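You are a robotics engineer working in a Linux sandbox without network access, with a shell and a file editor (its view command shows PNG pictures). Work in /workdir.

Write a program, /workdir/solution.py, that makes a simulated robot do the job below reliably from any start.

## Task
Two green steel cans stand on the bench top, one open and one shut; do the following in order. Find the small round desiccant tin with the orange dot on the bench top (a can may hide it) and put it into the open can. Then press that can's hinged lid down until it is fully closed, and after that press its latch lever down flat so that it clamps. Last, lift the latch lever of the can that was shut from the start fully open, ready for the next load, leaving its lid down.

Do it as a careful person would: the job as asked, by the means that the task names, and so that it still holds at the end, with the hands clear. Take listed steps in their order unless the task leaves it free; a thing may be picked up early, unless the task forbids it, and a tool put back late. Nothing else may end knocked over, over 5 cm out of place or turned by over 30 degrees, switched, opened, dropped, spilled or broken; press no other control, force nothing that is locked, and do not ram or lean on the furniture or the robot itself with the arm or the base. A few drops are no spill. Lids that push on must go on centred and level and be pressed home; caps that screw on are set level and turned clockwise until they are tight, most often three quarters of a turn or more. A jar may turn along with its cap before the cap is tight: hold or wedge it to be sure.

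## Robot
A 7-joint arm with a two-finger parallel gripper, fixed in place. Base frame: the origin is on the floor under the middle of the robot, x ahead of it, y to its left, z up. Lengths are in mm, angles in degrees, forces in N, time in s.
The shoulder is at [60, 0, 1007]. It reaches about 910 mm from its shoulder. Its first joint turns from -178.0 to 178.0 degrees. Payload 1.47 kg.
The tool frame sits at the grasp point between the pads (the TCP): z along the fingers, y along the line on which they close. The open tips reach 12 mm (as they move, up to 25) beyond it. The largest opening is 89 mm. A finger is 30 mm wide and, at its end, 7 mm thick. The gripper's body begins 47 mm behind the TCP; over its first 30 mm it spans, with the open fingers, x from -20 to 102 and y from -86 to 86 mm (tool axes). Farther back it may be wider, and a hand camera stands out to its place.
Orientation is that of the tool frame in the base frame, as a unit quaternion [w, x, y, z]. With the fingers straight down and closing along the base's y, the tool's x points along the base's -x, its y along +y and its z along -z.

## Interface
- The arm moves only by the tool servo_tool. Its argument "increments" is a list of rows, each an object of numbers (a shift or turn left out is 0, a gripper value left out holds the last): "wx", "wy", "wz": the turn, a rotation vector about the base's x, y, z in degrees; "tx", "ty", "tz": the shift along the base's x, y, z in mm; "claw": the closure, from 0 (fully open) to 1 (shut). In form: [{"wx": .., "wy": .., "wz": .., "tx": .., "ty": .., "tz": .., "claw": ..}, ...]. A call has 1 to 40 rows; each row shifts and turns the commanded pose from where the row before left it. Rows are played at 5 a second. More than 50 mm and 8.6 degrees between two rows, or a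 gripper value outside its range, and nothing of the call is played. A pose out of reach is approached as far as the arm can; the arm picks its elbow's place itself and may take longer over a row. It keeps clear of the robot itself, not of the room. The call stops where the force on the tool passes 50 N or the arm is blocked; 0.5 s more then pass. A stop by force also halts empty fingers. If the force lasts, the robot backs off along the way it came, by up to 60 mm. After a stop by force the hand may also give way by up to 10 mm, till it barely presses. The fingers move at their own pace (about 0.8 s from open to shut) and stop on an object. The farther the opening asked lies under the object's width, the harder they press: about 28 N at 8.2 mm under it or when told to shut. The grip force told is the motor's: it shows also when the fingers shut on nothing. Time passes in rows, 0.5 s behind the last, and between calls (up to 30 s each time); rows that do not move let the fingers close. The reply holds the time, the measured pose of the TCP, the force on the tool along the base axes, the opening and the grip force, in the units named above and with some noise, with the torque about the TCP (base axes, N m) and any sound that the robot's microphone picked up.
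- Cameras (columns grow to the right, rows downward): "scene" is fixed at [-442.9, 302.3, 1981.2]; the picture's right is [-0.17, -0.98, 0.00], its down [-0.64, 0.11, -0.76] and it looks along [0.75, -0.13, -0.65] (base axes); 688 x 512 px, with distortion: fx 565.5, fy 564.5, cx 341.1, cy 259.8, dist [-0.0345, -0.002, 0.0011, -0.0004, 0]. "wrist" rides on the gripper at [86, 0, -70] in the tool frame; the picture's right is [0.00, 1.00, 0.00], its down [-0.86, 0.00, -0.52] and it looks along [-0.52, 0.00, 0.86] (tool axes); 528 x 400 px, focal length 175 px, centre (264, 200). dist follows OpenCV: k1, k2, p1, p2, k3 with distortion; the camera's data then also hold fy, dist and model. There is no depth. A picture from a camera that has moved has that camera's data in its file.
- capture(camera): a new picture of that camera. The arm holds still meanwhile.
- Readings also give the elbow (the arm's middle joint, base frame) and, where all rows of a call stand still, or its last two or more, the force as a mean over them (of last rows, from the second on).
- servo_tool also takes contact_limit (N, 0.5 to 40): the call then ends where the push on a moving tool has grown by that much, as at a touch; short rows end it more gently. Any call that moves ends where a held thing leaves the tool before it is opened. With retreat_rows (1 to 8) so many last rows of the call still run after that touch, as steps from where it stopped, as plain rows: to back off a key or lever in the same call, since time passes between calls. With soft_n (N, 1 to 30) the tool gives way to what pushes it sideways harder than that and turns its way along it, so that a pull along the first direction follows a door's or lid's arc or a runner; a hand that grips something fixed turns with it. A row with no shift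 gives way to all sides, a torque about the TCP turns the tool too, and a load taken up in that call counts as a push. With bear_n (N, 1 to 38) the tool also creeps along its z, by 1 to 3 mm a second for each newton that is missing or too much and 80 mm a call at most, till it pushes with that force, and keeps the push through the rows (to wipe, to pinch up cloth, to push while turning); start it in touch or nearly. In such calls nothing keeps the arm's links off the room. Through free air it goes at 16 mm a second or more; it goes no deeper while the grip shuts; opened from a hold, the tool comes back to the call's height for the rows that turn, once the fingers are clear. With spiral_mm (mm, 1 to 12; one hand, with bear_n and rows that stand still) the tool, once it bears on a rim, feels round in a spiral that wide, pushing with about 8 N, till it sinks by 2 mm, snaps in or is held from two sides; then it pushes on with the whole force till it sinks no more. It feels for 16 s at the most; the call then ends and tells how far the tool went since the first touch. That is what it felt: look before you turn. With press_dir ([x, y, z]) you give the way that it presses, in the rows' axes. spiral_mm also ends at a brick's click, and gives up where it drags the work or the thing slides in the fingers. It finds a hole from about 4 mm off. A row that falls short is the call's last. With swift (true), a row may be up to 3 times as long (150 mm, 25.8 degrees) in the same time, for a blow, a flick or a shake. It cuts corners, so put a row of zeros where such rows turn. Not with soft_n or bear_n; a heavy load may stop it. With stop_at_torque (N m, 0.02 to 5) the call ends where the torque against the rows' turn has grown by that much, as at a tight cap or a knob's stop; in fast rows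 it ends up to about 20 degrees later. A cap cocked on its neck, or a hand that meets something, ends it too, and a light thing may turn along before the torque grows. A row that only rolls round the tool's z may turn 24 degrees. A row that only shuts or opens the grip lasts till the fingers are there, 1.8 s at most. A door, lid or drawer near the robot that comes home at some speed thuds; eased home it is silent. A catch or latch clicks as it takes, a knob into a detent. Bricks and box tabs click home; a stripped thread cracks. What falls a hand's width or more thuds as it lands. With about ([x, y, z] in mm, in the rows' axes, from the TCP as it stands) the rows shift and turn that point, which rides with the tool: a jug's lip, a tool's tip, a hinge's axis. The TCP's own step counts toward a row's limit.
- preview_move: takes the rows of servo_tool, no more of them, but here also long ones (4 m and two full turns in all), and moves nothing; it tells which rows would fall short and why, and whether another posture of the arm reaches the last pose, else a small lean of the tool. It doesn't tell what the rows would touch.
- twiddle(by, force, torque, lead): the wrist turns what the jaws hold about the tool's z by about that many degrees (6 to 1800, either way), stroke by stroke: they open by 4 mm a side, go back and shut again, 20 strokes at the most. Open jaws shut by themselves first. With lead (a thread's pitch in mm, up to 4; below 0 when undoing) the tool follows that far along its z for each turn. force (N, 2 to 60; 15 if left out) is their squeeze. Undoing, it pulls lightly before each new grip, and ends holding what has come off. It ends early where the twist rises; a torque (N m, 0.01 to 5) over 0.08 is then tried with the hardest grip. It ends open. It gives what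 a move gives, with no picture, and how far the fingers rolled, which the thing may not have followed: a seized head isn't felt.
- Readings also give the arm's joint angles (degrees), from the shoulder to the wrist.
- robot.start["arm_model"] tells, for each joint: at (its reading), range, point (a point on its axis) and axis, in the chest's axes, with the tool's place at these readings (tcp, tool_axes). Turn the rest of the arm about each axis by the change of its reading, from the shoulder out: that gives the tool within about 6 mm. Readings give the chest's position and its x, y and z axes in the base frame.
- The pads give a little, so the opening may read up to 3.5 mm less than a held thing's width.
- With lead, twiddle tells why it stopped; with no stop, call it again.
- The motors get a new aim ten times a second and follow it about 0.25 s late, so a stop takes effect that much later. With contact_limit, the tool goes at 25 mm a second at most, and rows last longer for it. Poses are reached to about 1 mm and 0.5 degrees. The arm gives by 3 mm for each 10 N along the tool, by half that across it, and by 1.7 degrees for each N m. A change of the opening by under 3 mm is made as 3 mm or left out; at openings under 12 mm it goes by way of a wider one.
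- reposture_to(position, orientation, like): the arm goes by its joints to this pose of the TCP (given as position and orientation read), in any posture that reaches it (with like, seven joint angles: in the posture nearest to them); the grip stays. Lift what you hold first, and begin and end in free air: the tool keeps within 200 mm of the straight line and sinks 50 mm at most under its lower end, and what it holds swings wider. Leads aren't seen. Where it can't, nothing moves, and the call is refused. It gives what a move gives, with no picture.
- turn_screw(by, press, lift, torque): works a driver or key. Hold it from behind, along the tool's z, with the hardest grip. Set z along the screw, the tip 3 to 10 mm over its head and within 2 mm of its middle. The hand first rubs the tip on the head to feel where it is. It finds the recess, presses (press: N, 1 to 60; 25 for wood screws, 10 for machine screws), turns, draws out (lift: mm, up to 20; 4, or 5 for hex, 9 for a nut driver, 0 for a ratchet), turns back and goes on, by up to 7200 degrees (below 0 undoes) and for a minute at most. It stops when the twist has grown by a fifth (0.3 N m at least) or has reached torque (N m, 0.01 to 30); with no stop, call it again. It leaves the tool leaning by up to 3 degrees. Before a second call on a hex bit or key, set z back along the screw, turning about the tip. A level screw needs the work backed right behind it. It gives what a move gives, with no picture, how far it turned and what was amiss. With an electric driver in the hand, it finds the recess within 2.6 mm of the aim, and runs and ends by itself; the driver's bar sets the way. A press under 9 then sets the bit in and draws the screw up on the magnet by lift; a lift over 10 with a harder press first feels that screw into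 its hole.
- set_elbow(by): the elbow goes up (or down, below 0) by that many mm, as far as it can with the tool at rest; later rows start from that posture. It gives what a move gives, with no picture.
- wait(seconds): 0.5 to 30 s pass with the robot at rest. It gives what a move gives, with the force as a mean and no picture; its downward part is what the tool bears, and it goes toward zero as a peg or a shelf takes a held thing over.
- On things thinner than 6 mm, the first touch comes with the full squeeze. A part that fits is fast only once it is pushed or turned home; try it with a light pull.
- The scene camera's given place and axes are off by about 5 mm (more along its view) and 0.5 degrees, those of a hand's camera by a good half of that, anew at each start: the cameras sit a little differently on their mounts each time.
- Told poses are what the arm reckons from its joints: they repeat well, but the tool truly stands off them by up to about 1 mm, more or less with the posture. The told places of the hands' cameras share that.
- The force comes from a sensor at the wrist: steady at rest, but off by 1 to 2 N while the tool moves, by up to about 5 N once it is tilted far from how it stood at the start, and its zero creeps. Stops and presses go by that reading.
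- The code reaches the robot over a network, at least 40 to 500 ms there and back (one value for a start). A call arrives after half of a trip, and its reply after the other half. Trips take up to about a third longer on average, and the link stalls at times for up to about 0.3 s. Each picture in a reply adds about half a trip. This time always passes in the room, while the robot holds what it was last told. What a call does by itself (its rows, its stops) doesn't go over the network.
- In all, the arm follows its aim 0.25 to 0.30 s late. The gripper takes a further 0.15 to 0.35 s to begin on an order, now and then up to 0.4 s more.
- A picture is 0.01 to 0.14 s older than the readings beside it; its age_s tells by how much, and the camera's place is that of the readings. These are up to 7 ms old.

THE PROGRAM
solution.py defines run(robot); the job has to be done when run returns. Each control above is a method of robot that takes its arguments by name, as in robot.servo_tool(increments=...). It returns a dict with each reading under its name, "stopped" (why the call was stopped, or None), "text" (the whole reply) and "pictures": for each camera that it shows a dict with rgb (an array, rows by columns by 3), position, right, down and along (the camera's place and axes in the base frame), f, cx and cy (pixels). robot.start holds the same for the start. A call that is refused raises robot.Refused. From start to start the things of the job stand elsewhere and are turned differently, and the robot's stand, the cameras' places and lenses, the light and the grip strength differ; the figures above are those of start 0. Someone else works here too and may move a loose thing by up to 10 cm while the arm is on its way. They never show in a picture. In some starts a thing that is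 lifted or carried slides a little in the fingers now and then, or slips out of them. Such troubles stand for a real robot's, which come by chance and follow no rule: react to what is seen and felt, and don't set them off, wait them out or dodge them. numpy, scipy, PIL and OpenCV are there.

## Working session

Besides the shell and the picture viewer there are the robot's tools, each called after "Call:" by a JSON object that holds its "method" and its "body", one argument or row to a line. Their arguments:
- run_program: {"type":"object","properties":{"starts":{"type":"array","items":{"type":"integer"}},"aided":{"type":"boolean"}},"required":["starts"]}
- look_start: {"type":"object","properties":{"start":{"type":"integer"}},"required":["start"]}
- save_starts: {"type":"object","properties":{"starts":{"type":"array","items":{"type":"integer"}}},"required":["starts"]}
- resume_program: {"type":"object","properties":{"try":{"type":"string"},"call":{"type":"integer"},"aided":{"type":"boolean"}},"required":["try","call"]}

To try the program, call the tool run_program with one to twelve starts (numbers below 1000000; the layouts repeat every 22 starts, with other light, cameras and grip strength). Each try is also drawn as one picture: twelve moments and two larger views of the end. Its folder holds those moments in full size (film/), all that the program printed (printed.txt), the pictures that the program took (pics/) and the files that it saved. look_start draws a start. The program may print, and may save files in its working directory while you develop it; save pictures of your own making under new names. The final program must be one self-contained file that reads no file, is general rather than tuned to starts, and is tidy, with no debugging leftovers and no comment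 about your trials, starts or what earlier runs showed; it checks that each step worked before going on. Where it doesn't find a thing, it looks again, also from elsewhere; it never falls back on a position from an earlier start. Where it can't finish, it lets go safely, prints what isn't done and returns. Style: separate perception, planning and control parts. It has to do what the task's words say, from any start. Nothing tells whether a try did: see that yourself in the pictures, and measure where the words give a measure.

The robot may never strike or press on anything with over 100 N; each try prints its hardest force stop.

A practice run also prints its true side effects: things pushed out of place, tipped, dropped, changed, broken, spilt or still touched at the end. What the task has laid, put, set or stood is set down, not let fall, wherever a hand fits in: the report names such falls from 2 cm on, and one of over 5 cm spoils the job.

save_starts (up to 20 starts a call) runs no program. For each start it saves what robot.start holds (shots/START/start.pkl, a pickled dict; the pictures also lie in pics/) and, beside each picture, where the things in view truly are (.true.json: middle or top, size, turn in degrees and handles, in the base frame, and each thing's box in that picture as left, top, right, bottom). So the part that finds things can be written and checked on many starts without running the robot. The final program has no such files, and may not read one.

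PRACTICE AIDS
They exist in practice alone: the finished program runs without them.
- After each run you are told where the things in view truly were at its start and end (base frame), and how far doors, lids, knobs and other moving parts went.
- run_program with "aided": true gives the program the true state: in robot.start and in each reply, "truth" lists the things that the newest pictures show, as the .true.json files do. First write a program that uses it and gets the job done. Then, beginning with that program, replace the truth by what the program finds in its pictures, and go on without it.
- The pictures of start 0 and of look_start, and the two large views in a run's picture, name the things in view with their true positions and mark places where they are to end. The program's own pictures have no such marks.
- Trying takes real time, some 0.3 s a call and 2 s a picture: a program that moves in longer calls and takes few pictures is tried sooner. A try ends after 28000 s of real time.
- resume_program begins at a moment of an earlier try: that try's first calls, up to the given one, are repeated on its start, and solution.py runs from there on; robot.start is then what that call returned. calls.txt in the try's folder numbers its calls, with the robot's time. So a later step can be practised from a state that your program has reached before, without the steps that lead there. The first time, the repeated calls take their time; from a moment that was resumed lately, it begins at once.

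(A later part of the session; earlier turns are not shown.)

```bash
cd /workdir && ls && wc -l src/*.py && cat mk.sh && cat src/00_head.py src/10_models.py src/20_view.py
```

```text
__pycache__
dev
mk.sh
pics
runs
shots
solution.py
src
start0
tmp
   96 src/00_head.py
  268 src/10_models.py
  112 src/20_view.py
  101 src/22_cans.py
  159 src/24_track.py
   36 src/26_tin.py
  122 src/28_observer.py
  258 src/30_plan.py
  335 src/35_strokes.py
  113 src/40_ctrl.py
  300 src/50_job.py
 1900 total
#!/bin/sh
cd /workdir
if [ "$1" = final ]; then cat src/*.py > solution.py; else cat src/*.py dev/dbg.py dev/trace.py > solution.py; fi
python3 -m py_compile solution.py
"""Put the desiccant tin into the open can, shut and latch that can, then unlatch the other can.

Parts: geometry and models, perception, planning, control, and the job itself.
Lengths are in mm, angles in degrees, forces in N; positions are in the robot's base frame.
"""
from copy import deepcopy
from dataclasses import dataclass, replace
from types import SimpleNamespace

import cv2
import numpy as np
from scipy import ndimage
from scipy.spatial.transform import Rotation

UP = np.array([0.0, 0.0, 1.0])


class Failure(Exception):
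    """A step could not be carried out."""


# ======================================================================================
# Geometry
# ======================================================================================

def unit(vector):
    vector = np.asarray(vector, float)
    return vector / np.linalg.norm(vector, axis=-1, keepdims=True)


def turn(axis, angle):
    """Rotation matrix for a turn about a unit axis."""
    return Rotation.from_rotvec(np.radians(angle) * np.asarray(axis, float)).as_matrix()


def turn_between(start, end):
    """Rotation vector, in degrees, that takes one orientation to another."""
    return np.degrees(Rotation.from_matrix(end @ np.swapaxes(start, -1, -2)).as_rotvec())


def tool_axes(fingers, camera_side):
    """Tool orientation whose z runs along `fingers` and whose x leans to `camera_side`."""
    z = unit(fingers)
    x = unit(camera_side - z * np.dot(camera_side, z))
    return np.column_stack([x, np.cross(z, x), z])


def wrap(angle):
    return (angle + 180.0) % 360.0 - 180.0


@dataclass(frozen=True)
class Frame:
    """A rigid pose: an origin and three axes (the columns of `axes`)."""
    origin: np.ndarray
    axes: np.ndarray

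    def point(self, local):
        return np.asarray(local, float) @ self.axes.T + self.origin

    def local(self, point):
        return (np.asarray(point, float) - self.origin) @ self.axes

    def child(self, origin, axes):
        return Frame(self.point(origin), self.axes @ axes)

    def shifted(self, shift):
        return Frame(self.origin + shift, self.axes)

    def box(self, low, high):
        low, high = np.asarray(low, float), np.asarray(high, float)
        return Box(self.point((low + high) / 2), self.axes, (high - low) / 2)


@dataclass(frozen=True)
class Box:
    centre: np.ndarray
    axes: np.ndarray
    half: np.ndarray


BASE = Frame(np.zeros(3), np.eye(3))


def reading_pose(reading):
    """The tool's pose in one of the robot's replies."""
    w, x, y, z = reading["orientation"]
    return Frame(np.array(reading["position"], float), Rotation.from_quat([x, y, z, w]).as_matrix())


def camera_pose(picture):
    """A camera's pose as told with its picture: x to the right, y down, z along the view."""
    return Frame(np.array(picture["position"], float),
                 np.column_stack([unit(picture[key]) for key in ("right", "down", "along")]))


# ======================================================================================
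# Models of the things, the workplace and the robot
# ======================================================================================

BENCH_TOP = 880.0
TIN_RADIUS, TIN_HEIGHT = 26.0, 14.0
LOAD, SPARE = 0, 1  # the can that takes the tin, and the can that stands shut


@dataclass(frozen=True)
class Can:
    """A steel can. Its own x runs from the hinge to the latch, its z up from the bench top."""
    x: float
    y: float
    yaw: float
    lid: float = 0.0
    lever: float = 0.0

    HALF_LENGTH, HALF_WIDTH, HEIGHT, WALL = 147.5, 77.6, 183.0, 2.6
    LID_OPEN, LEVER_OPEN = 103.0, 70.0
    LID_LENGTH, LID_HALF_WIDTH, LID_TOP, LID_SKIRT = 302.0, 81.0, 7.0, -9.0
    HANDLE_HEIGHT, HANDLE_RADIUS = 24.0, 5.0
    LEVER_HALF_WIDTH, LEVER_FACE, LEVER_BEND, LIP_LENGTH = 28.5, 6.5, -65.5, 20.0

    @property
    def frame(self):
        return Frame(np.array([self.x, self.y, BENCH_TOP]), turn(UP, self.yaw))

    @property
    def lid_frame(self):
        """At the hinge; x runs along the lid, z out of its top."""
        return self.frame.child([-150.5, 0, 181], turn([0, -1, 0], self.lid))

    @property
    def lever_frame(self):
        """At the lever's pivot; the lever hangs along -z, and x points out of its face."""
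        return self.lid_frame.child([305.5, 0, 3], turn([0, -1, 0], self.lever))

    @property
    def lip_frame(self):
        """Like the lever's frame, for the lip that flares out from the lever's end."""
        return self.lever_frame.child([5.2, 0, self.LEVER_BEND], turn([0, -1, 0], 43))

    def body_boxes(self):
        """The four walls, or one block where the lid is down."""
        a, b, h, w = self.HALF_LENGTH, self.HALF_WIDTH, self.HEIGHT, self.WALL
        if self.lid == 0:
            return [self.frame.box((-a, -b, 0), (a, b, h))]
        spans = [((-a, -b, 0), (a, w - b, h)), ((-a, b - w, 0), (a, b, h)),
                 ((-a, -b, 0), (w - a, b, h)), ((a - w, -b, 0), (a, b, h))]
        return [self.frame.box(low, high) for low, high in spans]

    def lid_boxes(self):
        b = self.LID_HALF_WIDTH
        return [self.lid_frame.box((0, -b, self.LID_SKIRT), (self.LID_LENGTH, b, self.LID_TOP)),
                self.lid_frame.box((80, -self.HANDLE_RADIUS, 0),
                                   (221, self.HANDLE_RADIUS, self.HANDLE_HEIGHT + self.HANDLE_RADIUS))]

    def lever_boxes(self):
        b = self.LEVER_HALF_WIDTH
        return [self.lever_frame.box((-4, -b, self.LEVER_BEND), (self.LEVER_FACE, b, 4)),
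                self.lip_frame.box((-1.3, -b, -self.LIP_LENGTH), (1.3, b, 0))]

    def boxes(self):
        return self.body_boxes() + self.lid_boxes() + self.lever_boxes()

    def outline_boxes(self):
        """What makes the can's outline in a picture: the body as a block, the lid, its skirts, the lever."""
        b, lid = self.LID_HALF_WIDTH, self.lid_frame
        return replace(self, lid=0).body_boxes() + [
            lid.box((0, -b, self.LID_TOP - 4), (self.LID_LENGTH, b, self.LID_TOP)),
            lid.box((0, -b, self.LID_SKIRT), (self.LID_LENGTH, 2 - b, self.LID_TOP)),
            lid.box((0, b - 2, self.LID_SKIRT), (self.LID_LENGTH, b, self.LID_TOP)),
            self.lever_frame.box((4, -self.LEVER_HALF_WIDTH, self.LEVER_BEND),
                                 (self.LEVER_FACE, self.LEVER_HALF_WIDTH, 1)),
            self.lever_boxes()[1]]

    def rim(self):
        """Points round the top of the body, just clear of it."""
        a, b, z = self.HALF_LENGTH, self.HALF_WIDTH, self.HEIGHT + 6
        corners = np.array([(a, b, z), (-a, b, z), (-a, -b, z), (a, -b, z)])
        return self.frame.point(np.linspace(corners, np.roll(corners, 1, 0), 5, endpoint=False).reshape(-1, 3))

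    def covers(self, points, margin=0.0):
        """Whether points lie over the can's footprint, widened by `margin`."""
        limits = np.array([self.HALF_LENGTH, self.HALF_WIDTH]) + margin
        return (np.abs(self.frame.local(points)[..., :2]) < limits).all(-1)

    @property
    def place(self):
        return np.array([self.x, self.y, self.yaw])

    def moved_to(self, place):
        return replace(self, x=float(place[0]), y=float(place[1]), yaw=float(wrap(place[2])))


class Bench:
    """The bench and its equipment. Its x runs from the front edge to the wall, its y to the left."""
    TOP, SPARE_PLACE = ((0, -900, -40), (800, 800, 0)), 320.0
    TRAYS = [((332, y - 78, 0), (588, y + 78, 28)) for y in (-345, -605, -805)]
    FIXTURES = TRAYS + [
        ((-45, -900, -260), (800, 800, -40)),      # drawers and their handles
        ((380, -435, 0), (528, -257, 335)),        # metal frame
        ((640, -350, 0), (750, -190, 25)),         # mat with samples
        ((620, -900, 0), (800, -440, 420)),        # control panel
        ((260, 190, 0), (700, 500, 125)),          # scale
        ((620, -80, 0), (800, 800, 420)),          # things along the wall
        ((800, -1500, -880), (1000, 1500, 1500)),  # wall
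        ((380, -1500, -880), (800, -920, 420)),    # conveyor
    ]

    def __init__(self, spare_can):
        """The spare can stands square to the bench, with its latch to the front."""
        self.frame = spare_can.frame.child([self.SPARE_PLACE, 0, 0], turn(UP, 180))

    def has_in_place(self, spare_can):
        return np.linalg.norm(self.frame.local(spare_can.frame.origin) - [self.SPARE_PLACE, 0, 0]) < 20

    def boxes(self):
        return [self.frame.box(low, high) for low, high in [self.TOP] + self.FIXTURES]

    def tray_tops(self):
        return self.frame.point([(x, y, high[2]) for low, high in self.TRAYS
                                 for x in np.linspace(low[0], high[0], 8)[1:-1]
                                 for y in np.linspace(low[1], high[1], 6)[1:-1]])

    def holds(self, points, inset=0.0):
        """Whether points lie over the bench top, at least `inset` from its edges."""
        local = self.frame.local(points)[..., :2]
        return ((local > np.add(self.TOP[0][:2], inset)) & (local < np.subtract(self.TOP[1][:2], inset))).all(-1)


@dataclass
class Scene:
    """What is known of the workplace: the can to load, the can that stood shut, and the tin."""
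    bench: Bench
    load_can: Can
    spare_can: Can
    tin: np.ndarray = None

    @property
    def cans(self):
        return self.load_can, self.spare_can

    def boxes(self):
        return self.bench.boxes() + self.load_can.boxes() + self.spare_can.boxes()


class ArmModel:
    """Kinematics of the arm and a cover of spheres for it, for whole batches of postures."""
    # (link, end, end, radius), with all joints at zero and measured from the shoulder
    CAPSULES = [
        (0, (0, 0, -130), (0, 0, 0), 52), (0, (0, 0, 0), (0, 40, 0), 52),
        (1, (0, 70, 0), (0, 70, 115), 52), (1, (0, 35, 120), (0, 0, 125), 52),
        (2, (0, 0, 185), (0, 0, 240), 50), (2, (40, 25, 285), (52, -15, 293), 52),
        (3, (52, -65, 293), (-20, -65, 378), 50), (3, (-25, -25, 380), (-25, 8, 380), 50),
        (3, (-25, 0, 425), (-25, 0, 463), 46),
        (4, (-25, -5, 500), (-25, -60, 573), 42), (4, (-25, -60, 605), (-25, -55, 635), 42),
        (5, (-25, -15, 635), (-25, 22, 635), 46), (5, (-62, 5, 640), (-101, 0, 632), 47),
        (5, (-70, 0, 675), (-101, 0, 675), 44)]
    # (centre, radius) in the tool frame: flange, gripper body, side box, camera stalk and camera
    HAND = ([((0, 0, -168), 42), ((0, -44, -160), 13), ((0, 14, -135), 39), ((0, -14, -135), 39),
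             ((2, 20, -103), 35), ((2, -20, -103), 35), ((5, 28, -72), 28), ((5, -28, -72), 28),
             ((5, 0, -72), 28), ((-45, 0, -84), 21), ((-45, 0, -106), 21),
             ((50, 0, -108), 11), ((68, 0, -96), 11), ((92, 0, -80), 21)])
    STAND = [((-140, -140, 0), (175, 215, 742)), ((-132, 138, 742), (-68, 202, 1500)),
             ((-165, 50, 1470), (-30, 285, 1610))]
    OPEN, PAD_HALF_WIDTH, PAD_THICKNESS = 89.0, 16.0, 7.0

    def __init__(self, start):
        model = start["arm_model"]
        chest = Frame(np.array(start["chest position"]), np.array(start["chest axes"]).T)
        points, axes = np.array(model["point"], float), unit(model["axis"])
        tcp, tool = np.array(model["tcp"], float), np.array(model["tool_axes"], float)
        for i, angle in enumerate(model["at"]):
            back, pivot = turn(axes[i], -angle), points[i].copy()
            points[i:], axes[i:] = (points[i:] - pivot) @ back.T + pivot, axes[i:] @ back.T
            tcp, tool = (tcp - pivot) @ back.T + pivot, tool @ back.T
        self.points, self.axes = chest.point(points), axes @ chest.axes.T
        self.tool = chest.child(tcp, Rotation.from_matrix(tool.T).as_matrix())
        self.low, self.high = np.array(model["range"], float).T
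        self.cross = np.cross(np.eye(3), self.axes[:, None])
        self.shoulder = self.points[1]
        hand, camera = reading_pose(start), camera_pose(start["pictures"]["wrist"])
        self.camera = Frame(hand.local(camera.origin), hand.axes.T @ camera.axes)
        cover = []
        for link, a, b, radius in self.CAPSULES:
            count = int(np.linalg.norm(np.subtract(b, a)) // 45) + 2
            cover += [(link, centre, radius) for centre in np.linspace(a, b, count) + self.shoulder]
        self.arm_spheres = len(cover)
        cover += [(6, self.tool.point(centre), radius) for centre, radius in self.HAND]
        self.link = np.array([c[0] for c in cover] + [6] * len(self.finger_spheres(0)))
        self.centres = np.array([c[1] for c in cover])
        self.radii = np.array([c[2] for c in cover] + [r for _, r in self.finger_spheres(0)], float)
        self.is_pad = np.arange(len(self.link)) >= len(self.link) - 14

    @staticmethod
    def tip_reach(opening):
        """How far the finger tips stand beyond the TCP."""
        return np.sqrt(55.0 ** 2 - (opening / 2 - 9) ** 2) - 30.0

    @classmethod
    def finger_spheres(cls, opening):
        """Spheres on the finger linkage; the last fourteen cover the pads."""
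        y, tip = opening / 2, cls.tip_reach(opening)
        swing = np.arcsin((y - 9) / 55) + np.radians(20)
        linkage = [((0, 35 + 46 * np.sin(swing), 46 * np.cos(swing) - 91), 9), ((0, y + 24, tip - 60), 14),
                   ((0, y + 12, tip - 42), 15)]
        pads = [((x, y + 3.5, tip - back), 5) for back in (5, 26) for x in (-11, 0, 11)]
        pads.append(((0, y + 7, tip - 24), 8))
        return [((x, side * y, z), r) for part in (linkage, pads) for side in (1, -1) for (x, y, z), r in part]

    @classmethod
    def hand_outline(cls, opening):
        """Corner pairs, in the tool frame, of boxes round the gripper's body and fingers."""
        y, tip = opening / 2, cls.tip_reach(opening)
        finger = [((-17, y - 2, tip - 40), (17, y + 10, tip + 2)), ((-19, y - 6, tip - 64), (19, y + 30, tip - 30)),
                  ((-19, 5, -70), (19, y + 48, tip - 52))]
        mirrored = [((low[0], -high[1], low[2]), (high[0], -low[1], high[2])) for low, high in finger]
        return [((-22, -54, -110), (36, 54, -47))] + finger + mirrored

    def links(self, postures):
        """Rotation and shift of each link from its zero place: (n, 7, 3, 3) and (n, 7, 3)."""
        angles = np.radians(np.atleast_2d(postures))[..., None, None]
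        own = np.eye(3) + np.sin(angles) * self.cross + (1 - np.cos(angles)) * (self.cross @ self.cross)
        shifts = self.points - np.einsum("nkij,kj->nki", own, self.points)
        for k in range(1, 7):
            shifts[:, k] = shifts[:, k - 1] + np.einsum("nij,nj->ni", own[:, k - 1], shifts[:, k])
            own[:, k] = own[:, k - 1] @ own[:, k]
        return own, shifts

    def tool_poses(self, postures):
        turns, shifts = self.links(postures)
        return turns[:, 6] @ self.tool.origin + shifts[:, 6], turns[:, 6] @ self.tool.axes

    def tool_frame(self, posture):
        positions, axes = self.tool_poses(posture)
        return Frame(positions[0], axes[0])

    def elbows(self, postures):
        turns, shifts = self.links(postures)
        return turns[:, 2] @ self.points[3] + shifts[:, 2]

    def spheres(self, postures, opening):
        turns, shifts = self.links(postures)
        fingers = self.tool.point([centre for centre, _ in self.finger_spheres(opening)])
        centres = np.vstack([self.centres, fingers])
        return np.einsum("nsij,sj->nsi", turns[:, self.link], centres) + shifts[:, self.link]

    def solve(self, postures, positions, axes, steps):
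        """Least-motion steps towards tool poses. Returns the postures and which of them got there."""
        postures = np.array(postures, float)
        for step in range(steps + 1):
            turns, shifts = self.links(postures)
            tcp = turns[:, 6] @ self.tool.origin + shifts[:, 6]
            error = np.hstack([(positions - tcp) / 200,
                               np.radians(turn_between(turns[:, 6] @ self.tool.axes, axes))])
            if step == steps:
                return postures, np.linalg.norm(error, axis=1) < 0.004
            spin = np.einsum("nkij,kj->nki", turns, self.axes)
            lever = tcp[:, None] - np.einsum("nkij,kj->nki", turns, self.points) - shifts
            jacobian = np.concatenate([np.cross(spin, lever) / 200, spin], axis=2)
            normal = np.swapaxes(jacobian, 1, 2) @ jacobian + 1e-3 * np.eye(6)
            change = np.degrees(jacobian @ np.linalg.solve(normal, error[..., None]))[..., 0]
            change /= np.maximum(1, np.abs(change).max(axis=1, keepdims=True) / 25)
            postures = np.clip(postures + change, self.low, self.high)


# ======================================================================================
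# Perception
# ======================================================================================

def entry_depths(origins, directions, halves):
    """Where rays enter a box that is centred on the origin of their axes; infinite if they miss."""
    near, far = np.float32(0), np.float32(np.inf)
    for k in range(3):
        inverse = 1 / np.where(np.abs(directions[..., k]) < 1e-6, np.float32(1e-6), directions[..., k])
        middle, reach = -origins[..., k] * inverse, np.float32(halves[k]) * np.abs(inverse)
        near, far = np.maximum(near, middle - reach), np.minimum(far, middle + reach)
    return np.where(near < far, near, np.float32(np.inf))


def first_hits(origin, directions, boxes):
    """Distance along each ray to the nearest of the boxes."""
    depths = np.full(directions.shape[:-1], np.inf)
    for box in boxes:
        depths = np.minimum(depths, entry_depths((origin - box.centre) @ box.axes, directions @ box.axes, box.half))
    return depths


def in_sight(origin, points, boxes, tolerance=6.0):
    """Whether no box stands between a viewpoint and each of the points."""
    distances = np.linalg.norm(points - origin, axis=-1)
    return first_hits(origin, (points - origin) / distances[..., None], boxes) > distances - tolerance


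def sample(image, pixels):
    """Bilinear values of an image at an array of (column, row) places."""
    places = np.asarray(pixels, np.float32).reshape(-1, 2)[:, ::-1].T
    return ndimage.map_coordinates(image, places, order=1, mode="nearest").reshape(np.shape(pixels)[:-1])


class View:
    """One picture with its camera, and the places in it where the robot hides the room."""
    MASK_STEP = 4

    def __init__(self, name, picture, model, posture, opening, white=None):
        """`white` is the colour of light grey in this camera; if not given it is taken from the picture."""
        self.name = name
        self.told = self.camera = camera_pose(picture)
        self.focal = np.array([picture["f"], picture.get("fy", picture["f"])], float)
        self.centre = np.array([picture["cx"], picture["cy"]], float)
        self.distortion = np.array(picture.get("dist", np.zeros(5)), float)
        self.size = np.array(picture["rgb"].shape[1::-1])
        self.free = self._free_of_robot(model, posture, opening)
        self.white = self._light_grey(picture["rgb"]) if white is None else white
        self.rgb = (picture["rgb"] / self.white).astype(np.float32)
        self.grey = cv2.GaussianBlur(self.rgb.mean(2), (0, 0), 0.7)
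        self.paint = self._paint()
        self.darkness = np.maximum(self.paint, np.tanh((0.36 - self.grey) / 0.08))

    def project(self, points, camera=None):
        """Pixels of points; those behind the camera or far off its axis come out beyond the picture."""
        local = (camera or self.camera).local(points)
        depth = np.maximum(local[..., 2], np.linalg.norm(local[..., :2], axis=-1) / 2.5 + 1e-6)
        x, y = local[..., 0] / depth, local[..., 1] / depth
        k1, k2, p1, p2, k3 = self.distortion
        r2 = x * x + y * y
        limited = np.minimum(r2, 2.0)
        scale = 1 + limited * (k1 + limited * (k2 + limited * k3))
        bent = np.stack([x * scale + 2 * p1 * x * y + p2 * (r2 + 2 * x * x),
                         y * scale + 2 * p2 * x * y + p1 * (r2 + 2 * y * y)], -1)
        return bent * self.focal + self.centre

    def rays(self, pixels):
        """Unit directions through pixels."""
        plane = ((np.asarray(pixels, float) - self.centre) / self.focal).reshape(-1, 1, 2)
        if self.distortion.any() and len(plane):
            plane = cv2.undistortPoints(plane, np.eye(3), self.distortion)
        local = np.concatenate([plane[:, 0], np.ones((len(plane), 1))], 1)
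        return unit(local @ self.camera.axes.T).reshape(np.shape(pixels)[:-1] + (3,))

    def grid(self, step):
        columns, rows = (np.arange(step / 2 - 0.5, extent, step) for extent in self.size)
        return np.stack(np.meshgrid(columns, rows), -1)

    def shows(self, pixels, border=2):
        """Whether pixels lie in the picture and clear of the robot."""
        inside = ((pixels > border) & (pixels < self.size - 1 - border)).all(-1)
        cells = np.where(inside[..., None], pixels + 0.5, 0).astype(int) // self.MASK_STEP
        return inside & self.free[cells[..., 1], cells[..., 0]]

    def _free_of_robot(self, model, posture, opening):
        rays, origin = self.rays(self.grid(self.MASK_STEP)).astype(np.float32), self.camera.origin
        offsets = model.spheres(posture, opening)[0] - origin
        distances = np.linalg.norm(offsets, axis=1)
        radii = model.radii + 2 + 0.008 * distances
        apart = distances > radii + 15
        limits = np.sqrt(distances[apart] ** 2 - radii[apart] ** 2)
        hidden = (rays @ offsets[apart].T.astype(np.float32) > limits).any(-1)
        boxes = [BASE.box(low, high) for low, high in model.STAND]
        boxes += [model.tool_frame(posture).box(low, high) for low, high in model.hand_outline(opening)]
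        hidden |= np.isfinite(first_hits(origin, rays, boxes))
        return ~ndimage.binary_dilation(hidden)

    def _light_grey(self, rgb):
        pixels = rgb[self.MASK_STEP // 2::self.MASK_STEP, self.MASK_STEP // 2::self.MASK_STEP][self.free] + 1.0
        brightness = pixels.mean(1)
        level = np.percentile(brightness, 80)
        light = pixels[(brightness > 0.7 * level) & (brightness <= max(level, 245))]
        return level * np.median(light / light.mean(1, keepdims=True), axis=0)

    def _paint(self):
        """How much each pixel looks like the cans' dark green paint, from -1 to 1."""
        red, green, blue = cv2.split(cv2.GaussianBlur(self.rgb, (0, 0), 1.6))
        odds = (2.7 - 13 * np.maximum((red + green + blue) / 3, 0.18)
                + 240 * np.clip(green - (red + blue) / 2, 0, 0.03) - 42 * np.maximum(red - blue, 0))
        return np.tanh(odds / 2)
```

```bash
cd /workdir && cat src/30_plan.py src/35_strokes.py
```

```text
# ======================================================================================
# Planning
# ======================================================================================

class Obstacles:
    """Boxes to keep clear of. The finger pads may touch those given as `touched`."""

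    def __init__(self, boxes, touched=()):
        every = list(boxes) + list(touched)
        self.axes = np.hstack([box.axes for box in every]).astype(np.float32)
        self.offsets = np.concatenate([box.centre @ box.axes for box in every]).astype(np.float32)
        self.halves = np.concatenate([box.half for box in every]).astype(np.float32)
        self.solid = len(boxes)

    def distances(self, points):
        """Signed distance of each point to each box."""
        beyond = np.abs(points.astype(np.float32) @ self.axes - self.offsets) - self.halves
        x, y, z = beyond[..., 0::3], beyond[..., 1::3], beyond[..., 2::3]
        outside = np.sqrt(np.maximum(x, 0) ** 2 + np.maximum(y, 0) ** 2 + np.maximum(z, 0) ** 2)
        return outside + np.minimum(np.maximum(np.maximum(x, y), z), 0)


@dataclass(frozen=True)
class Waypoint:
    pose: Frame
    obstacles: Obstacles
    opening: float


@dataclass(frozen=True)
class Plan:
    """A way to do a stroke: which variant, the posture to begin in and the room it leaves."""
    stroke: object
    variant: SimpleNamespace
    posture: np.ndarray
    room: float
    score: float

    @property
    def poses(self):
        """The tool's poses in each phase of the stroke."""
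        return {name: [waypoint.pose for waypoint in phase] for name, phase in self.stroke.phases(self.variant)}


class Planner:
    """Finds postures for strokes of the tool, and joint-space routes between postures."""
    ARM_PADDING = 12.0
    ROUTE_ROOM = 30.0
    JOINT_RESERVE, LEAST_BEND, EASY_BACK_LEAN = 6.0, 28.0, 45.0
    JOINT_WEIGHTS = np.array([1.0, 1.0, 0.8, 0.8, 0.5, 0.5, 0.25])

    def __init__(self, model):
        self.model = model
        self.random = np.random.default_rng(0)
        self.stand = Obstacles([BASE.box(low, high) for low, high in model.STAND])
        self.low, self.high = model.low.copy(), model.high
        self.low[3] = self.LEAST_BEND
        index = np.arange(len(model.link))
        self.padded = model.radii + self.ARM_PADDING * (index < model.arm_spheres)
        gap = model.link[None] - model.link[:, None]
        outreach = np.linalg.norm(model.tool.local(model.spheres(np.zeros(7), model.OPEN)[0])[:, :2], axis=1)
        apart = (gap >= 3) | ((gap == 2) & (model.link[None] == 6) & (outreach[None] > 50))
        self.pairs = np.nonzero(apart & ~model.is_pad[None])

    def room(self, postures, obstacles, opening):
        """Least clearance, for each posture, from the obstacles and from the robot itself."""
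        model = self.model
        centres = model.spheres(postures, opening).astype(np.float32)
        gaps = obstacles.distances(centres) - self.padded[:, None]
        gaps[:, model.is_pad, obstacles.solid:] = np.inf
        stand = (self.stand.distances(centres).min(2) - model.radii)[:, model.link > 1].min(1)
        a, b = self.pairs
        own = (np.linalg.norm(centres[:, a] - centres[:, b], axis=2) - model.radii[a] - model.radii[b]).min(1)
        return np.minimum(gaps.min((1, 2)), np.minimum(2 * (stand - 30), 3 * (own - 15)))

    def slack(self, postures):
        """Least distance of any joint from its limit; the elbow also keeps off full stretch."""
        return np.minimum(postures - self.low, self.high - postures).min(-1)

    def distance(self, a, b):
        return np.linalg.norm((a - b) * self.JOINT_WEIGHTS, axis=-1)

    def follow(self, postures, strokes, floor=-np.inf):
        """Predict the arm along one stroke per posture.

        Returns the least room and joint slack on the way, and the last postures. A stroke is
        given up, with no room at all, where the arm cannot follow or its room is under `floor`.
        """
        postures = np.array(postures, float)
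        room, slack = np.full(len(postures), np.inf), np.full(len(postures), np.inf)
        for k, waypoint in enumerate(strokes[0]):
            live = np.flatnonzero(room > floor)
            if not len(live):
                break
            positions = np.array([strokes[i][k].pose.origin for i in live])
            axes = np.array([strokes[i][k].pose.axes for i in live])
            moved, reached = self.model.solve(postures[live], positions, axes, 4)
            reached &= np.abs(moved - postures[live]).max(1) < 35
            here = self.room(moved, waypoint.obstacles, waypoint.opening)
            room[live] = np.where(reached, np.minimum(room[live], here), -np.inf)
            slack[live] = np.minimum(slack[live], self.slack(moved))
            postures[live] = moved
        return room, slack, postures

    def plans(self, current, *strokes, rounds=6):
        """Rank ways to do one of the strokes, for an arm that is now in the posture `current`.

        Each round draws variants at random and then varies the best ones found so far.
        """
        found = [[] for _ in strokes]
        for _ in range(rounds):
            for stroke, best in zip(strokes, found):
                variants = [stroke.draw(self.random) for _ in range(stroke.DRAWS)]
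                best += self._assess(current, stroke, variants)
                for spread in (0.08, 0.04, 0.02):
                    best.sort(key=lambda plan: -plan.score)
                    parents = [plan for plan in best[:10] for _ in range(8)]
                    variants = [stroke.vary(plan.variant, spread, self.random) for plan in parents]
                    guesses = self.random.normal([plan.posture for plan in parents], 4)
                    best += self._assess(current, stroke, variants, guesses)
                if any(plan.room > 0.75 * stroke.AMPLE_ROOM for plan in best):
                    break
            else:
                continue
            break
        fit = [plan for best in found for plan in best if plan.room > plan.stroke.LEAST_ROOM]
        return sorted(fit, key=lambda plan: -plan.score)

    def adjust(self, current, stroke, variant):
        """The best plan near a variant that begins about where the arm is now, or None."""
        variants = [variant] + [stroke.vary(variant, spread, self.random) for spread in (0.005, 0.01, 0.02) * 30]
        plans = self._assess(current, stroke, variants, np.tile(current, (len(variants), 1)))
        here = self.model.tool_frame(current).origin
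        near = [plan for plan in plans if plan.room > stroke.LEAST_ROOM and np.abs(plan.posture - current).max() < 20
                and np.linalg.norm(stroke.first_pose(plan.variant).origin - here) < 25]
        return max(near, key=lambda plan: plan.score, default=None)

    def _assess(self, current, stroke, variants, guesses=None):
        """Plans for the variants that the arm can follow, even where they leave too little room."""
        model, seeds = self.model, 3 if guesses is None else 1
        if not variants:
            return []
        which = np.repeat(np.arange(len(variants)), seeds)
        first = [stroke.first_pose(variant) for variant in variants]
        positions, axes = np.array([f.origin for f in first])[which], np.array([f.axes for f in first])[which]
        if guesses is None:
            guesses = self.random.normal([0, 0, 0, 80, 0, 80, 0], [50, 30, 60, 20, 70, 35, 90], (len(which), 7))
            guesses[:, 0] += np.degrees(np.arctan2(positions[:, 1], positions[:, 0])) - guesses[:, 2]
            guesses[::seeds] = current
        postures, reached = model.solve(np.clip(guesses, model.low, model.high), positions, axes, 8 * seeds)
        keep = np.flatnonzero(reached & (self.slack(postures) > self.JOINT_RESERVE))
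        if not len(keep):
            return []
        ways = {i: stroke.waypoints(variants[i]) for i in set(which[keep])}
        room, slack, _ = self.follow(postures[keep], [ways[i] for i in which[keep]], -25)
        found = []
        for i, free, spare in zip(keep, room, slack):
            if free > -25 and spare > self.JOINT_RESERVE:
                variant = variants[which[i]]
                score = (60 * min(free / stroke.AMPLE_ROOM, 1) + min(spare, 20) - stroke.penalty(variant)
                         - 0.08 * self.distance(postures[i], current)
                         - 0.5 * max(-postures[i, 1] - self.EASY_BACK_LEAN, 0))
                found.append(Plan(stroke, variant, postures[i], float(free), float(score)))
        return found

    def route(self, start, goal, obstacles, opening, allowed=None):
        """Postures that lead from start to goal on straight joint moves, or None.

        The route keeps ROUTE_ROOM, less near an end that has less. `allowed` may rule out postures.
        """
        ends = np.array([start, goal])
        end_room = self.room(ends, obstacles, opening) - 2

        def free(postures):
            away = self.distance(postures[:, None], ends)
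            needed = np.minimum((end_room + 0.5 * away).min(1), self.ROUTE_ROOM)
            fine = self.room(postures, obstacles, opening) >= needed
            return fine if allowed is None else fine & (allowed(postures) | (away.min(1) < 1))

        def reach(a, b):
            """How far one can go from a towards b, as a fraction."""
            shares = np.linspace(0, 1, int(self.distance(a, b) / 2) + 2)
            blocked = np.flatnonzero(~free(a + shares[1:, None] * (b - a)))
            return shares[blocked[0]] if len(blocked) else 1.0

        if reach(start, goal) == 1:
            return [goal]
        routes = []
        for _ in range(3):
            nodes = self._connect(start, goal, reach)
            if nodes is None:
                break
            routes.append(self._shorten(nodes, reach))
        if not routes:
            return None
        return min(routes, key=lambda r: self.distance(np.array(r[1:]), np.array(r[:-1])).sum() + 10 * len(r))[1:]

    def _connect(self, start, goal, reach):
        """Grow a tree from each end until the two meet."""
        trees = [([start], [-1]), ([goal], [-1])]

        def grow(tree, target, limit):
            nodes, parents = tree
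            near = int(np.argmin(self.distance(np.array(nodes), target)))
            span = self.distance(nodes[near], target)
            aim = nodes[near] + (target - nodes[near]) * min(1, limit / max(span, 1e-6))
            share = reach(nodes[near], aim)
            if share == 1 or share * min(span, limit) > 4:
                nodes.append(nodes[near] + (aim - nodes[near]) * (1 if share == 1 else 0.8 * share))
                parents.append(near)
                return share
            return 0

        def branch(tree):
            nodes, parents = tree
            chain, i = [], len(nodes) - 1
            while i >= 0:
                chain.append(nodes[i])
                i = parents[i]
            return chain

        low, high = self.low + self.JOINT_RESERVE, self.high - self.JOINT_RESERVE
        for i in range(900):
            middle = start + self.random.random() * (goal - start)
            spread = self.random.uniform(5, 20 + i / 12) / np.sqrt(self.JOINT_WEIGHTS)
            mine, other = trees[i % 2], trees[1 - i % 2]
            if grow(mine, np.clip(self.random.normal(middle, spread), low, high), 35):
                if grow(other, mine[0][-1], np.inf) == 1:
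                    return branch(trees[0])[::-1] + branch(trees[1])[1:]
        return None

    def _shorten(self, nodes, reach):
        """Drop needless corners and draw the others in."""
        nodes = list(nodes)
        for _ in range(4):
            i = 1
            while i < len(nodes) - 1:
                if reach(nodes[i - 1], nodes[i + 1]) == 1:
                    del nodes[i]
                    continue
                drawn = 0.7 * nodes[i] + 0.15 * (nodes[i - 1] + nodes[i + 1])
                if reach(nodes[i - 1], drawn) == 1 and reach(drawn, nodes[i + 1]) == 1:
                    nodes[i] = drawn
                i += 1
        return nodes

    def legs(self, start, goal):
        """Split a joint move into legs on which the tool stays near a straight line and the elbow sinks little."""
        track, _ = self.model.tool_poses(np.linspace(start, goal, 9))
        bulge = np.linalg.norm(track - np.linspace(track[0], track[-1], 9), axis=1).max()
        sag = min(track[0, 2], track[-1, 2]) - track[:, 2].min()
        drop = -np.diff(self.model.elbows([start, goal])[:, 2])[0]
        if bulge < 90 and max(sag, drop) < 25 and np.abs(goal - start)[:6].max() < 100:
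            return [goal]
        middle = (start + goal) / 2
        return self.legs(start, middle) + self.legs(middle, goal)


def tips_at(point, axes, opening):
    """Tool pose that brings the middle of the finger tips to a point."""
    return Frame(point - axes[:, 2] * ArmModel.tip_reach(opening), axes)


def leaning(heading, lean, roll=0.0):
    """Fingers down and leaned, so that the hand stands off towards `heading`; then rolled."""
    return turn(UP, heading) @ turn([0, 1, 0], lean) @ np.diag([-1.0, 1.0, -1.0]) @ turn(UP, roll)


def tip_extent(axes, direction, half_span=ArmModel.PAD_THICKNESS):
    """How far the corners of the finger tips stand out from their middle in a direction."""
    x, y, _ = np.abs(direction @ axes)
    return x * ArmModel.PAD_HALF_WIDTH + y * half_span


class Stroke:
    """A move of the tool, in named phases, that can be made in many variants.

    RANGES gives each parameter of a variant either as a (low, high) span or as a list of choices.
    """
    RANGES = {}
    DRAWS, LEAST_ROOM, AMPLE_ROOM, OPENING = 200, 3.0, 15.0, None

    def draw(self, random):
        return SimpleNamespace(**{name: random.uniform(*span) if isinstance(span, tuple) else random.choice(span)
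                                  for name, span in self.RANGES.items()})

    def vary(self, variant, spread, random):
        values = dict(vars(variant))
        for name, span in self.RANGES.items():
            if isinstance(span, tuple):
                values[name] = float(np.clip(random.normal(values[name], spread * np.ptp(span)), *span))
        return SimpleNamespace(**values)

    def penalty(self, variant):
        return 0.0

    def phases(self, variant):
        """Yield the name and the waypoints of each phase, in order."""
        raise NotImplementedError

    def first_pose(self, variant):
        return next(self.phases(variant))[1][0].pose

    def waypoints(self, variant):
        return [waypoint for _, phase in self.phases(variant) for waypoint in phase]


class Look(Stroke):
    """Hold the hand's camera so that it sees as many as it can of some points round a target."""
    DRAWS, LEAST_ROOM, AMPLE_ROOM, OPENING = 120, 15.0, 40.0, ArmModel.OPEN

    def __init__(self, model, boxes, screens, points, target, distance, elevation=(45, 88), azimuth=(-180, 180)):
        """The arm keeps clear of `boxes`; `screens` block the view. The ranges place the camera about the target."""
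        self.RANGES = dict(distance=distance, elevation=elevation, azimuth=azimuth, roll=(-180, 180), dip=(5, 35))
        self.mount, self.obstacles, self.screens = model.camera, Obstacles(boxes), screens
        self.points, self.target = points, target

    def camera(self, variant):
        aimed = leaning(variant.azimuth, 90 - variant.elevation, variant.roll)
        return Frame(self.target - aimed[:, 2] * variant.distance, aimed @ turn([-1, 0, 0], variant.dip))

    def penalty(self, variant):
        """Points count as seen in the part of the picture above the fingers."""
        camera = self.camera(variant)
        x, y, z = camera.local(self.points).T
        framed = (np.abs(x) < 1.35 * z) & (y > -1.05 * z) & (y < 0.12 * z)
        return 120 * (1 - (framed & in_sight(camera.origin, self.points, self.screens)).mean())

    def phases(self, variant):
        camera = self.camera(variant)
        axes = camera.axes @ self.mount.axes.T
        yield "hover", [Waypoint(Frame(camera.origin - axes @ self.mount.origin, axes), self.obstacles, self.OPENING)]


class PickTin(Stroke):
    """Come down on the tin and take it by its sides."""
    RANGES = dict(heading=(-180, 180), lean=(-38, 38))
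    AMPLE_ROOM, OPENING, HOVER, TIP_HEIGHT = 18.0, 72.0, 70.0, 2.0

    def __init__(self, scene):
        self.tin = scene.tin
        top, *fixtures = scene.bench.boxes()
        self.obstacles = Obstacles(fixtures + scene.load_can.boxes() + scene.spare_can.boxes(), [top])

    def penalty(self, variant):
        return 0.7 * abs(variant.lean)

    def phases(self, variant):
        axes = leaning(variant.heading, variant.lean)
        downhill = -axes[:, 0] * np.sign(axes[2, 0]) * min(abs(variant.lean) / 3, 8)
        tips = np.r_[self.tin[:2] - downhill[:2], BENCH_TOP + self.TIP_HEIGHT + tip_extent(axes, UP)]
        grasp = tips_at(tips, axes, 2 * TIN_RADIUS)

        def above(height, opening):
            return Waypoint(grasp.shifted(-axes[:, 2] * height), self.obstacles, opening)

        yield "hover", [above(self.HOVER, self.OPENING)]
        yield "descend", [above(height, self.OPENING) for height in (45, 20, 0)]
        yield "lift", [above(height, 2 * TIN_RADIUS) for height in (25, 50)]


class PlaceTin(Stroke):
    """Lower the tin to the can's floor. The hand only fits in when it is turned aslant."""
    RANGES = dict(along=(-80, 100), end=[0, 180], side=[1, -1], slant=(27, 34), pitch=(-25, 25))
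    LEAST_ROOM, AMPLE_ROOM, HOVER, RELEASE = 2.0, 9.5, 235.0, 58.0

    def __init__(self, scene, tin_axis):
        """`tin_axis` is the held tin's axis in the tool frame."""
        self.can, self.tin_axis = scene.load_can, tin_axis
        self.obstacles = Obstacles(scene.boxes())
        cover = ArmModel.HAND + ArmModel.finger_spheres(self.RELEASE)
        self.centres, self.radii = np.array([centre for centre, _ in cover]), np.array([r for _, r in cover])

    def axes(self, variant):
        heading = self.can.yaw + variant.end + variant.side * variant.slant
        return turn(self.can.frame.axes[:, 1], variant.pitch) @ leaning(heading, 0)

    def penalty(self, variant):
        tilt = np.degrees(np.arccos(min(abs(self.axes(variant)[2] @ self.tin_axis), 1)))
        return 0.5 * tilt + 0.1 * abs(variant.pitch)

    def phases(self, variant):
        axes = self.axes(variant)
        across = self.centres @ (self.can.frame.axes[:, 1] @ axes)
        middle = ((across + self.radii).max() + (across - self.radii).min()) / 2
        floor = self.can.frame.point([variant.along, -middle, 0])

        def at(height):
            tips = floor + axes[:, 2] * height / axes[2, 2]
            return Waypoint(tips_at(tips, axes, 2 * TIN_RADIUS), self.obstacles, self.RELEASE)

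        yield "hover", [at(self.HOVER)]
        yield "descend", [at(height) for height in (195, 160, 125, 90, 60, 35)]
        yield "seat", [at(14)]


class LowerLid(Stroke):
    """Take the lid's side edge loosely between the fingers, and ease it down to just over the rim."""
    RANGES = dict(side=[1, -1], camera=[1, -1], radius=(200, 276), first=(-35, 50), last=(-35, 50), tilt=(3, 30))
    DRAWS, AMPLE_ROOM = 300, 13.0
    OPENING, NARROW, DEPTH, RIM_GAP = 62.0, 36.0, 15.0, 4.0

    def __init__(self, scene):
        self.can = can = scene.load_can
        self.angles = list(np.linspace(can.lid, 12.0, 10))
        fixed = scene.bench.boxes() + scene.spare_can.boxes()
        moved = [replace(can, lid=angle) for angle in self.angles + [5.0]]
        self.obstacles = [Obstacles(fixed + c.lever_boxes(), c.lid_boxes() + c.body_boxes()) for c in moved]

    def penalty(self, variant):
        return (276 - variant.radius) / 6 + (abs(variant.first) + abs(variant.last) + variant.tilt) / 20

    def cradle(self, variant, angle, opening, back=0.0):
        """Tool pose with the lid's skirt lying on the lower pad, or `back` mm short of that."""
        slant = np.radians(np.interp(angle, [self.angles[-1], self.angles[0]], [variant.last, variant.first]))
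        tilt = np.radians(variant.tilt)
        inward = np.array([-np.sin(slant), -variant.side * np.cos(slant), 0])
        fingers = inward * np.cos(tilt) - UP * np.sin(tilt)
        closing = inward * np.sin(tilt) + UP * np.cos(tilt)
        axes = np.column_stack([variant.camera * np.cross(closing, fingers), variant.camera * closing, fingers])
        skirt = np.array([variant.radius, variant.side * Can.LID_HALF_WIDTH, Can.LID_SKIRT])
        tips = skirt + fingers * self.DEPTH / np.cos(tilt) + closing * self.NARROW / 2 - inward * back
        lid = replace(self.can, lid=angle).lid_frame
        return tips_at(lid.point(tips), lid.axes @ axes, opening)

    def phases(self, variant):
        start = self.angles[0] - np.degrees(5.0 / variant.radius)
        for name, backs in (("hover", [60]), ("insert", [30, 0])):
            yield name, [Waypoint(self.cradle(variant, start, self.OPENING, back), self.obstacles[0], self.OPENING)
                         for back in backs]
        arc = [self.cradle(variant, angle, self.NARROW) for angle in self.angles[1:]]
        tips = arc[-1].point([0, 0, ArmModel.tip_reach(self.NARROW)])
        lowest = tips[2] - tip_extent(arc[-1].axes, UP, self.NARROW / 2 + ArmModel.PAD_THICKNESS)
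        spare = lowest - (BENCH_TOP + Can.HEIGHT + self.RIM_GAP)
        arc.append(self.cradle(variant, self.angles[-1] - np.degrees(spare / variant.radius), self.NARROW))
        yield "lower", [Waypoint(pose, near, self.NARROW) for pose, near in zip(arc, self.obstacles[1:])]
        outward = self.can.frame.axes[:, 1] * variant.side
        yield "withdraw", [Waypoint(arc[-1].shifted(outward * 34), self.obstacles[-1], self.NARROW)]
        yield "leave", [Waypoint(arc[-1].shifted(outward * 55 + UP * 15), self.obstacles[-1], self.NARROW)]


class PressLid(Stroke):
    """Press on the lid near its free end with the shut fingers."""
    RANGES = dict(heading=(-180, 180), lean=(-35, 35))
    DRAWS, AMPLE_ROOM, OPENING = 80, 20.0, 0.0

    def __init__(self, scene, more):
        """The arm also keeps clear of the boxes in `more`."""
        self.can = can = scene.load_can
        top, handle = can.lid_boxes()
        others = scene.bench.boxes() + scene.spare_can.boxes() + can.lever_boxes() + [handle] + more
        self.obstacles = Obstacles(others, can.body_boxes() + [top])

    def penalty(self, variant):
        return 0.5 * abs(variant.lean)

    def phases(self, variant):
        axes = leaning(variant.heading, variant.lean)
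        spot = self.can.lid_frame.point([258, 0, Can.LID_TOP + tip_extent(axes, UP)])
        for name, height in (("hover", 55), ("near", 30), ("touch", 0)):
            yield name, [Waypoint(tips_at(spot + UP * height, axes, 0), self.obstacles, 0)]


class PressLever(Stroke):
    """Push the lever round with the shut finger tips until it lies flat."""
    RANGES = dict(swing=(-100, 100), lean=(5, 70), roll=(-180, 180), rock=(0, 40), radius=(36, 54), across=(0, 0))
    DRAWS, LEAST_ROOM, AMPLE_ROOM, OPENING = 300, 2.0, 12.0, 0.0

    def __init__(self, scene):
        self.can = can = scene.load_can
        self.angles = np.linspace(Can.LEVER_OPEN, 0, 8)
        fixed = scene.bench.boxes() + scene.spare_can.boxes() + can.body_boxes() + can.lid_boxes()
        self.obstacles = {angle: Obstacles(fixed, replace(can, lever=angle).lever_boxes()) for angle in self.angles}

    def penalty(self, variant):
        return abs(variant.swing) / 8 + abs(variant.lean - 30) / 5 + variant.rock / 5 + (54 - variant.radius) / 3

    def finger(self, axes):
        """The middle of what pushes, from the middle of the tips, and half its span along the tool's y."""
        return np.zeros(3), ArmModel.PAD_THICKNESS

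    def pushing(self, variant, angle, clear=0.0):
        """Tool pose that holds the lever at an angle, or stands `clear` mm off its face."""
        upright = leaning(self.can.yaw + variant.swing, variant.lean, variant.roll)
        axes = turn(self.can.frame.axes[:, 1], -variant.rock * angle / Can.LEVER_OPEN) @ upright
        offset, half_span = self.finger(upright)
        lever = replace(self.can, lever=angle).lever_frame
        stand_off = Can.LEVER_FACE + tip_extent(axes, lever.axes[:, 0], half_span) + clear
        spot = lever.point([stand_off, variant.across * np.sign(variant.swing), -variant.radius])
        return tips_at(spot - axes @ offset, axes, self.OPENING)

    def phases(self, variant):
        def at(angle, clear=0.0):
            return Waypoint(self.pushing(variant, angle, clear), self.obstacles[angle], self.OPENING)

        yield "hover", [at(self.angles[0], 35)]
        yield "push", [at(angle) for angle in self.angles[:-1]]
        yield "home", [at(0.0)]
        off = at(0.0, 5)
        yield "leave", [off, replace(off, pose=off.pose.shifted(UP * 15 - off.pose.axes[:, 2] * 25))]


class PressLeverFromSide(PressLever):
    """For a lever that faces away: reach round the can's corner with one finger of the open hand."""
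    RANGES = dict(swing=(75, 108), lean=(25, 60), roll=(55, 125), rock=(0, 40), radius=(32, 50), across=(0, 16),
                  side=[1, -1], flip=[0, 180])
    OPENING = ArmModel.OPEN

    def penalty(self, variant):
        return 25 + variant.rock / 5 + (50 - variant.radius) / 3

    def finger(self, axes):
        lower = -np.sign(axes[2, 1])
        return np.array([0, lower * (self.OPENING + ArmModel.PAD_THICKNESS) / 2, 0]), ArmModel.PAD_THICKNESS / 2

    def pushing(self, variant, angle, clear=0.0):
        turned = dict(vars(variant), swing=variant.side * variant.swing, roll=variant.roll + variant.flip)
        return super().pushing(SimpleNamespace(**turned), angle, clear)


class Swing(Stroke):
    """Pinch a hinged part of a can and swing it about its pivot.

    A variant's `slip` is the share of the part's turn that the hand does not follow.
    """
    WIDTH = None

    def __init__(self, frames, obstacles):
        """For each stage of the swing: the part's frame, at its pivot, and what the arm must keep clear of."""
        self.frames, self.obstacles = frames, obstacles

    def grasp(self, variant):
        raise NotImplementedError

    def phases(self, variant):
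        def back(pose, distance, obstacles):
            return Waypoint(pose.shifted(-pose.axes[:, 2] * distance), obstacles, self.OPENING)

        grasp, first = self.grasp(variant), self.frames[0]
        yield "hover", [back(grasp, 50, self.obstacles[0])]
        yield "approach", [back(grasp, distance, self.obstacles[0]) for distance in (25, 0)]
        pinch = np.array([0, 0, ArmModel.tip_reach(self.WIDTH) - 10])
        held, swung = first.local(grasp.point(pinch)), []
        for frame in self.frames[1:]:
            axes = turn(turn_between(first.axes, frame.axes), 1 - variant.slip) @ grasp.axes
            swung.append(Frame(frame.point(held) - axes @ pinch, axes))
        yield "swing", [Waypoint(pose, near, self.WIDTH) for pose, near in zip(swung, self.obstacles[1:])]
        yield "leave", [back(swung[-1], distance, self.obstacles[-1]) for distance in (0, 35)]


class LiftLever(Swing):
    """Take a lever's lip by its two edges and swing it open."""
    RANGES = dict(lean=(0, 90), roll=[0, 180], slip=(0, 1))
    DRAWS, LEAST_ROOM, AMPLE_ROOM = 200, 1.0, 15.0
    OPENING, WIDTH, WALL_GAP = 80.0, 2 * Can.LEVER_HALF_WIDTH, 5.0

    def __init__(self, scene, index):
        self.can = can = scene.cans[index]
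        stages = [replace(can, lever=angle) for angle in np.linspace(can.lever, Can.LEVER_OPEN + 2, 9)]
        fixed = scene.bench.boxes() + scene.cans[1 - index].boxes()
        super().__init__([stage.lever_frame for stage in stages], [Obstacles(fixed, stage.boxes()) for stage in stages])

    def penalty(self, variant):
        return abs(variant.lean - 60) / 6 + 30 * variant.slip

    def grasp(self, variant):
        can = self.can
        axes, outward = leaning(can.yaw, variant.lean - can.lever, variant.roll), can.frame.axes[:, 0]
        tips = can.lip_frame.point([0, 0, -Can.LIP_LENGTH / 2]) + axes[:, 2] * 12
        room = can.frame.local(tips)[0] - tip_extent(axes, outward) - Can.HALF_LENGTH
        return tips_at(tips + outward * max(self.WALL_GAP - room, 0), axes, self.WIDTH)


class RaiseLid(Swing):
    """Take the unlatched lid by its handle and swing it open."""
    RANGES = dict(lean=(-25, 35), roll=[0, 180], radius=(125, 180), slip=(0, 0))
    OPENING, WIDTH = 45.0, 2 * Can.HANDLE_RADIUS

    def __init__(self, scene):
        self.can = can = scene.load_can
        stages = [replace(can, lid=angle) for angle in np.linspace(0, Can.LID_OPEN - 1, 12)]
        fixed = scene.bench.boxes() + scene.spare_can.boxes()
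        super().__init__([stage.lid_frame for stage in stages], [Obstacles(fixed, stage.boxes()) for stage in stages])

    def penalty(self, variant):
        return abs(variant.lean) / 3 + (180 - variant.radius) / 10

    def grasp(self, variant):
        axes = leaning(self.can.yaw, variant.lean, variant.roll)
        tips = self.can.lid_frame.point([variant.radius, 0, Can.LID_TOP + 2 + tip_extent(axes, UP)])
        return tips_at(tips, axes, self.WIDTH)
```

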